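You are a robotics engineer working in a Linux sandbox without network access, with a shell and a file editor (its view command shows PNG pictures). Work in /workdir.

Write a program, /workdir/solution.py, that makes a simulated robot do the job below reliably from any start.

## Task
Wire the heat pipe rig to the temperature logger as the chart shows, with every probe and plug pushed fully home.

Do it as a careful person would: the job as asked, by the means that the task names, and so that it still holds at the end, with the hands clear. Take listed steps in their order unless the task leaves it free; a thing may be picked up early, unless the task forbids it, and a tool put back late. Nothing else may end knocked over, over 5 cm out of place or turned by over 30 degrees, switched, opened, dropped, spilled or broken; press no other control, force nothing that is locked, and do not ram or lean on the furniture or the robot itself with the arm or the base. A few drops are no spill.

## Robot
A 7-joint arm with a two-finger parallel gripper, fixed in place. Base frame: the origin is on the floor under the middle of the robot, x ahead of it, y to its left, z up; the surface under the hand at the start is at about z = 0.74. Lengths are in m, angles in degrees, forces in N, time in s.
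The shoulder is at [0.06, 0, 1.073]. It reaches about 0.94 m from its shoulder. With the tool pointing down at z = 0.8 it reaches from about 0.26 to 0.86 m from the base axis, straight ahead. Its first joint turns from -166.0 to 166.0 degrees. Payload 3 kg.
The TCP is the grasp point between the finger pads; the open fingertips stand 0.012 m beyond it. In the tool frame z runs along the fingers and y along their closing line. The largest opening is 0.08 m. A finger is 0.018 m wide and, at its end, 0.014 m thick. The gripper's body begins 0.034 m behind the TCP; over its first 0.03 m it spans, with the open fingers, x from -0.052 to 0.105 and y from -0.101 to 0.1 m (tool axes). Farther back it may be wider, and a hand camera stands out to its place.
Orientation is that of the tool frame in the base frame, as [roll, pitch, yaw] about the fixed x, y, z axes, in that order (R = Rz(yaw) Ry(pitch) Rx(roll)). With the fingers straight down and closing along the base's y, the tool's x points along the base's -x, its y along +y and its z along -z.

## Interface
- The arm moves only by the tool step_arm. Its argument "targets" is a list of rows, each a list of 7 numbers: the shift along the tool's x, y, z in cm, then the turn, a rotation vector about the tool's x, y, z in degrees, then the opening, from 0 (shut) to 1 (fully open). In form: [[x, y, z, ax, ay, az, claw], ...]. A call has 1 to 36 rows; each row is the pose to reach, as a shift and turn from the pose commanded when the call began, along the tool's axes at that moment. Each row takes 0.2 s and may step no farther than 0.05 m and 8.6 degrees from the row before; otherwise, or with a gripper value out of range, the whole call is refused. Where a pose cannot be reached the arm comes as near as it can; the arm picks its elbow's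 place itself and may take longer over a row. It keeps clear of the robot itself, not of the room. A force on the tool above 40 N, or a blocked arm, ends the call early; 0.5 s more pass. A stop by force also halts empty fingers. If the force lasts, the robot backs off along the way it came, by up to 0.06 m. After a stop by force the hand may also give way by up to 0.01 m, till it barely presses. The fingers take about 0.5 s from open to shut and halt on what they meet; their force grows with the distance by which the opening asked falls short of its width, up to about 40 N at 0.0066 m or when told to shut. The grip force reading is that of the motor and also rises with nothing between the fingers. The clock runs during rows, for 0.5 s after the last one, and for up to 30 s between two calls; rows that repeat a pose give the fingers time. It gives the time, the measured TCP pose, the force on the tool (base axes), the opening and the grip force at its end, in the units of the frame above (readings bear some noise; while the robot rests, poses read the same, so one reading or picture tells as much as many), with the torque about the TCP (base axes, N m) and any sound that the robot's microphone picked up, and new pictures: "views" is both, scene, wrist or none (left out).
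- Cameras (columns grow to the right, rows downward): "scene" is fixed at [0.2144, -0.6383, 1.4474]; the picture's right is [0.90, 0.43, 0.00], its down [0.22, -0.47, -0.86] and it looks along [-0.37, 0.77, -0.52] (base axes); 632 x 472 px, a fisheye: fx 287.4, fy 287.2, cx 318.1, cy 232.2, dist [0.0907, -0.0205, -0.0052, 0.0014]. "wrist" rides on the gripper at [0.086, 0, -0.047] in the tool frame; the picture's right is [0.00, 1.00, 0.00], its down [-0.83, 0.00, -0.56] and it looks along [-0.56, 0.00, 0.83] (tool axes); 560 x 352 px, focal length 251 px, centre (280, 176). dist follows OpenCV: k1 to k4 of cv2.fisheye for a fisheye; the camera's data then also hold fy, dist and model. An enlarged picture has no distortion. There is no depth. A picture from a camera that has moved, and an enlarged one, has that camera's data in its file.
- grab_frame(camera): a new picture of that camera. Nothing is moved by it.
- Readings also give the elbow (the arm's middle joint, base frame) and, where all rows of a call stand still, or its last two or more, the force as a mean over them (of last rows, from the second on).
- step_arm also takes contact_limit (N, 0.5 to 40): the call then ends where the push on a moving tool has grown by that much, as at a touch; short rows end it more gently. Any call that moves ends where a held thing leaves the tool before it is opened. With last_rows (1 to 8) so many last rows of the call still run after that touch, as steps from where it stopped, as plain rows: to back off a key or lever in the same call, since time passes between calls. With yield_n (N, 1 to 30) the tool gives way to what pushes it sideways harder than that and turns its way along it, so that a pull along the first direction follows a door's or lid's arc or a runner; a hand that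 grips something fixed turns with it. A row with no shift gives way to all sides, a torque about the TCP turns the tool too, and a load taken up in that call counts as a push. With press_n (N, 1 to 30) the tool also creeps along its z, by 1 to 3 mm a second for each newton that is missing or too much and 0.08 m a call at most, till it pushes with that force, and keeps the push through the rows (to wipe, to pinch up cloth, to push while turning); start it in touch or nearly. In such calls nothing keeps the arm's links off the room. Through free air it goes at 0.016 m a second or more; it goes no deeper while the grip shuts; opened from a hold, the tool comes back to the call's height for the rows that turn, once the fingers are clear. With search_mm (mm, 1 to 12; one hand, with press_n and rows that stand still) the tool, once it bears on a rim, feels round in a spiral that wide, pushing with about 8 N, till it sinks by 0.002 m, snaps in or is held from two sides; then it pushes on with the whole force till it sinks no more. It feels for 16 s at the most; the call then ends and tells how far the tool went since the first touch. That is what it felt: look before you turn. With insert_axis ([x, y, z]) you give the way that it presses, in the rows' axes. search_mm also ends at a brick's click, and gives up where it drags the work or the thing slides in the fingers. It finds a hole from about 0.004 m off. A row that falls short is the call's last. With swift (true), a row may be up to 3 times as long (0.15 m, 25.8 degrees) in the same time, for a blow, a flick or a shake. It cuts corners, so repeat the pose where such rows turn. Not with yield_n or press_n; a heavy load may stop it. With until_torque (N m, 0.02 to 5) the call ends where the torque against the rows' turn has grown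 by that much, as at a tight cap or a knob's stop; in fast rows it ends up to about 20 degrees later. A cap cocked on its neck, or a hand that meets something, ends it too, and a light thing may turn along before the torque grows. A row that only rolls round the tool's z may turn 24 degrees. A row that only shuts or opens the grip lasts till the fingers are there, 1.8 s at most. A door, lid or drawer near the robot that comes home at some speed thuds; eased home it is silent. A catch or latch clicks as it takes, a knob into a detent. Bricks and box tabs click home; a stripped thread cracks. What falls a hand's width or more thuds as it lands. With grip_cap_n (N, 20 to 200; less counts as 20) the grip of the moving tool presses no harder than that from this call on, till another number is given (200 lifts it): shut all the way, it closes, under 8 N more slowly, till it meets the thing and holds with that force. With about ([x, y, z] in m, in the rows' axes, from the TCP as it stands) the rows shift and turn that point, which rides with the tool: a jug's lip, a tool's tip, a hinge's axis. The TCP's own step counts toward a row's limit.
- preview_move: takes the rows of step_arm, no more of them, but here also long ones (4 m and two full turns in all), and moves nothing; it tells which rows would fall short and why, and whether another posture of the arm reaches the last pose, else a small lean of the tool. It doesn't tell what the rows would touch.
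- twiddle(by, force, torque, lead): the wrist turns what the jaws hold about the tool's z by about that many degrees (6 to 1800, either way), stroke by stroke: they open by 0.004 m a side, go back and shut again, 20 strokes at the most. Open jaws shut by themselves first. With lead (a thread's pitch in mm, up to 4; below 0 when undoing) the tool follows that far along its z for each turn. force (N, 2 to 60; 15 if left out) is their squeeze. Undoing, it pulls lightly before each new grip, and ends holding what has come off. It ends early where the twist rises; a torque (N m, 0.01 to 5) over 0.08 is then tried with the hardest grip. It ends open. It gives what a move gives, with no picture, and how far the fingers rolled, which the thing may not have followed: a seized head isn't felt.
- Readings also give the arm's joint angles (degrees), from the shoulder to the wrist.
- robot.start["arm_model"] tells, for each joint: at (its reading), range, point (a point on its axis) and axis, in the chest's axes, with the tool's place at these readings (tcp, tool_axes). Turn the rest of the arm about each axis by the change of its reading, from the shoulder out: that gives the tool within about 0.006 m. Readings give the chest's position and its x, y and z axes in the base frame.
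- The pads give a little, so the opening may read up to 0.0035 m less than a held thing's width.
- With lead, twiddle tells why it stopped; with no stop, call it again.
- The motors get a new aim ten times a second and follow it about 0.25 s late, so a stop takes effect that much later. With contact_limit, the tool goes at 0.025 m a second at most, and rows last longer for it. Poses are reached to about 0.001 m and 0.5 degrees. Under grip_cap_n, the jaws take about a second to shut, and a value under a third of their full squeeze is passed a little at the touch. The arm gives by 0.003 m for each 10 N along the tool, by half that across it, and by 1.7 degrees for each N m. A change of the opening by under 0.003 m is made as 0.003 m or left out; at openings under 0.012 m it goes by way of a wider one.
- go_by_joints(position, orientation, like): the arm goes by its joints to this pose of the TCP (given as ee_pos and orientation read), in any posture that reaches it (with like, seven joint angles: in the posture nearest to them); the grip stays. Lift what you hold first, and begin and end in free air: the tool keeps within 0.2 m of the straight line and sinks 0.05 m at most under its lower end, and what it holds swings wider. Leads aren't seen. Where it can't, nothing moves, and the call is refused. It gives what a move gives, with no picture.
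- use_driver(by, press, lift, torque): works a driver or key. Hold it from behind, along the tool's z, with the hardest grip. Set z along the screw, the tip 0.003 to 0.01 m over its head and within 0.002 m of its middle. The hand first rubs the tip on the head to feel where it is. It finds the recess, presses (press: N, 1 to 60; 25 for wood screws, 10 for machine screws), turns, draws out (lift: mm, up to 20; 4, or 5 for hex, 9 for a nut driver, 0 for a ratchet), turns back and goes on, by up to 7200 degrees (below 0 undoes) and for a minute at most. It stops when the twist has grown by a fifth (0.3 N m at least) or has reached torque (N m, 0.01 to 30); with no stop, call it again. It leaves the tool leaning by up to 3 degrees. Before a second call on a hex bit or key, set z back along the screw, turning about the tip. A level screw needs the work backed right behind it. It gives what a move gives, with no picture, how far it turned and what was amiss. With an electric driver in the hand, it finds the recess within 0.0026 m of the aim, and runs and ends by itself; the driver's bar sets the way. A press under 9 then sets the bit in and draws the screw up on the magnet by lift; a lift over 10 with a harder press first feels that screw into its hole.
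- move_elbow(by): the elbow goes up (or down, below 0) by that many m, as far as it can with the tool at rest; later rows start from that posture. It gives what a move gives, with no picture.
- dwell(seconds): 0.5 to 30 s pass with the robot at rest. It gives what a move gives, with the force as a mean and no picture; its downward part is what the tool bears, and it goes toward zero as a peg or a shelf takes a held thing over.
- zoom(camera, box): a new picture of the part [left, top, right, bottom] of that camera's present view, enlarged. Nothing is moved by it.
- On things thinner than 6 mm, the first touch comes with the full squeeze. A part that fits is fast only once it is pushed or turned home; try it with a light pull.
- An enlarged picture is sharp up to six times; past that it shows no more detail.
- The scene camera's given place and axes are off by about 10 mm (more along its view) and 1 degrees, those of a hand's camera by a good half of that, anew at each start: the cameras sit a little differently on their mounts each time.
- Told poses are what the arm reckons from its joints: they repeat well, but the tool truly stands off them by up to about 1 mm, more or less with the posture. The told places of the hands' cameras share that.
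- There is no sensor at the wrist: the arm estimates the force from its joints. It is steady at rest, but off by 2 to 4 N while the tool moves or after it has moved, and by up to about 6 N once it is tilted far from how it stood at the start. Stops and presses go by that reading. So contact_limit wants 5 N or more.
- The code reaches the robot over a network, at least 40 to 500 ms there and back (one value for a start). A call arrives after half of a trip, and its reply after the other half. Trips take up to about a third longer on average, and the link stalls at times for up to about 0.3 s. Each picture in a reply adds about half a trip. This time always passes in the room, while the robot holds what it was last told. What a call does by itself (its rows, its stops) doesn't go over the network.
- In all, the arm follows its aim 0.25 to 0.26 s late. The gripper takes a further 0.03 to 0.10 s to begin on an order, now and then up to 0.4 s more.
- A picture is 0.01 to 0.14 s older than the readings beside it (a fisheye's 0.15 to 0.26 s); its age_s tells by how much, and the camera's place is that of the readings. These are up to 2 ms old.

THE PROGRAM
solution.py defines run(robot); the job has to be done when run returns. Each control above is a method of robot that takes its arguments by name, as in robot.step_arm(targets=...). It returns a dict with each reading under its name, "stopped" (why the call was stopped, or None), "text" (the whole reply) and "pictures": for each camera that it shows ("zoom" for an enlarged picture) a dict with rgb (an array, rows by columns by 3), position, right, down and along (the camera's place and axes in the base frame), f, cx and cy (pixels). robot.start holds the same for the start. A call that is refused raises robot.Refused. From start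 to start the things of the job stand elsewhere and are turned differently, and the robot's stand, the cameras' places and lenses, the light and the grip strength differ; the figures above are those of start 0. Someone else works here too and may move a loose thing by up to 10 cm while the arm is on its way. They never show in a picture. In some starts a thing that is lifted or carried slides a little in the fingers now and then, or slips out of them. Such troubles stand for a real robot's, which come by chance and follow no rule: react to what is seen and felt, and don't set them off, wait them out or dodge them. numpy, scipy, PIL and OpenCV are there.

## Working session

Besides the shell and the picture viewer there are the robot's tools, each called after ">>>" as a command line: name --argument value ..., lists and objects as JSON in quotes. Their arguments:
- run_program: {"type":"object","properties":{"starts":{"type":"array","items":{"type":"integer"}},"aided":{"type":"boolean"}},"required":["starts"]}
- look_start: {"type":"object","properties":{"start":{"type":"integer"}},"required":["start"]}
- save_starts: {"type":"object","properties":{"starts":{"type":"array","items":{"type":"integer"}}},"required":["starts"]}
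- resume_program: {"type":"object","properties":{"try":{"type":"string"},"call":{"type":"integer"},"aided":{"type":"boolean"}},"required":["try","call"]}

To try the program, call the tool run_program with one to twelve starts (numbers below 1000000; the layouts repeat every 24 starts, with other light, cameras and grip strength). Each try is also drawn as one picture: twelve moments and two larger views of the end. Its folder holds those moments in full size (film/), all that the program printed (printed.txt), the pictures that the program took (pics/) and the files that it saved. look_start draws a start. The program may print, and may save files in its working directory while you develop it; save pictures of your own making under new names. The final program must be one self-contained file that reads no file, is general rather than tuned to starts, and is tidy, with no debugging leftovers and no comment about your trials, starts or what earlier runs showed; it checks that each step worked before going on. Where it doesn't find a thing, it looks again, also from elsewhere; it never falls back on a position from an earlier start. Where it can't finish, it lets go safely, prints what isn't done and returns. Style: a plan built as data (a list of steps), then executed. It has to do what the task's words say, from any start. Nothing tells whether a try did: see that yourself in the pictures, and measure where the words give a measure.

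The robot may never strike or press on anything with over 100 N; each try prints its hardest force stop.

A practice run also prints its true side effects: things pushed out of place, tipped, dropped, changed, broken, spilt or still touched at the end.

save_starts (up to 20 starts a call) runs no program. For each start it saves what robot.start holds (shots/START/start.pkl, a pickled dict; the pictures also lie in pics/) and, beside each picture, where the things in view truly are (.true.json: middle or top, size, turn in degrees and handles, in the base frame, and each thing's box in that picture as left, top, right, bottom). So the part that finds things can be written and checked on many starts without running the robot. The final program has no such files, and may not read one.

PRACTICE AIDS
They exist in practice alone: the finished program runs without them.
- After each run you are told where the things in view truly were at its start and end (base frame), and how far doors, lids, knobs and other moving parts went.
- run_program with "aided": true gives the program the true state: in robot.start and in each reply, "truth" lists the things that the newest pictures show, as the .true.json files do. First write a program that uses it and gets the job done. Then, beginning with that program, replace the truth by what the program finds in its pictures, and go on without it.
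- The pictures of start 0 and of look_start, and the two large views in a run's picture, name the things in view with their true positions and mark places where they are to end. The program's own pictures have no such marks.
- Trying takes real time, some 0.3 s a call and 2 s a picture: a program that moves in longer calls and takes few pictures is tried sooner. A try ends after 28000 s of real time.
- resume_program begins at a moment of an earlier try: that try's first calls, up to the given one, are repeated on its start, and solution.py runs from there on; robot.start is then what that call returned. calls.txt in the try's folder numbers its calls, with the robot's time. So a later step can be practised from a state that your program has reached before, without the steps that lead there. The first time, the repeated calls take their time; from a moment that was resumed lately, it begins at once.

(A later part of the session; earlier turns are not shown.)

View /workdir/v/b.png

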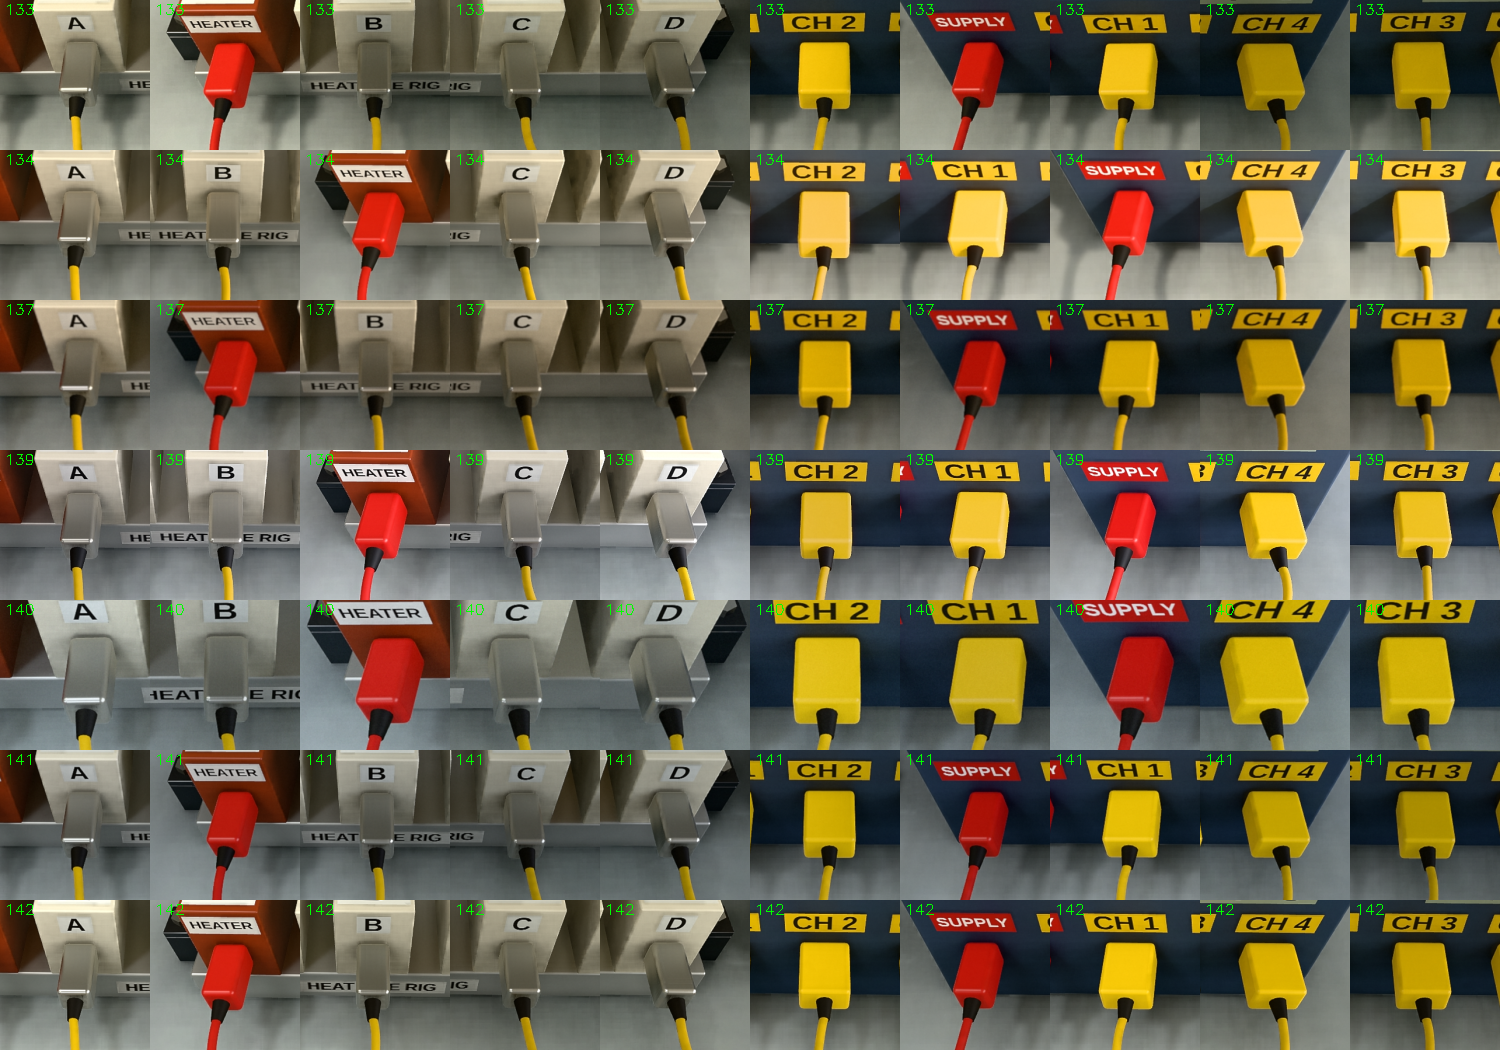

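View /workdir/v/a.png

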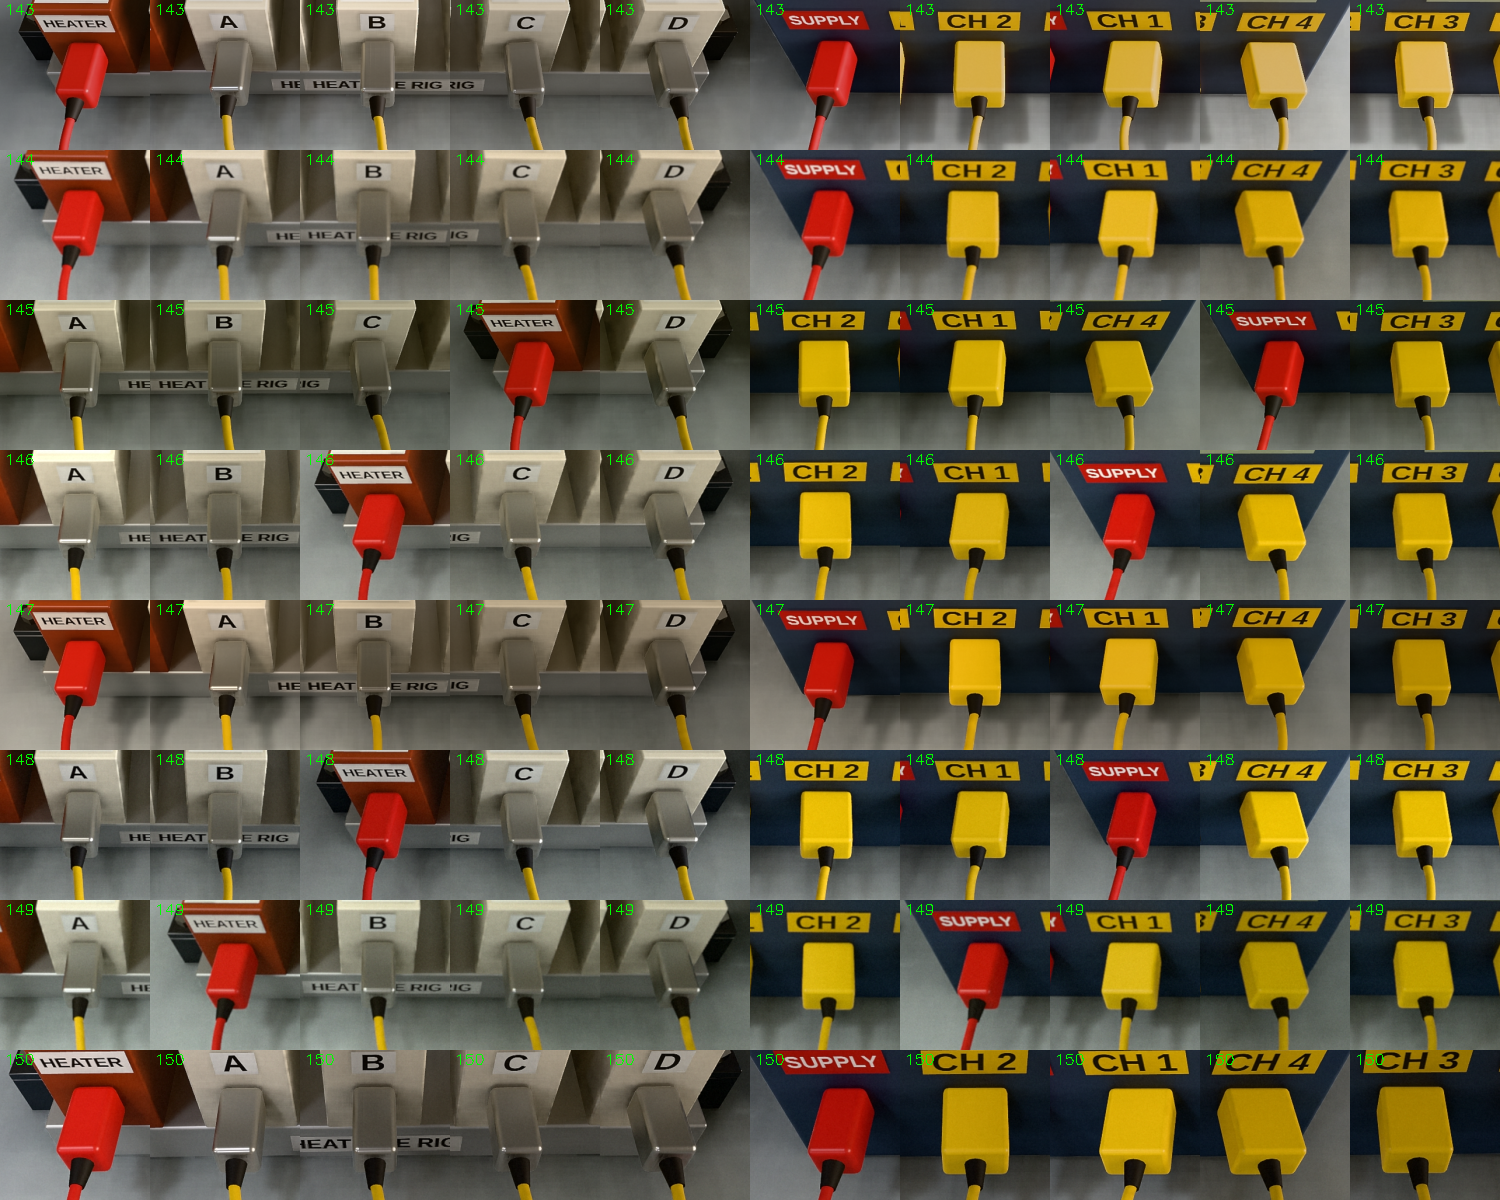

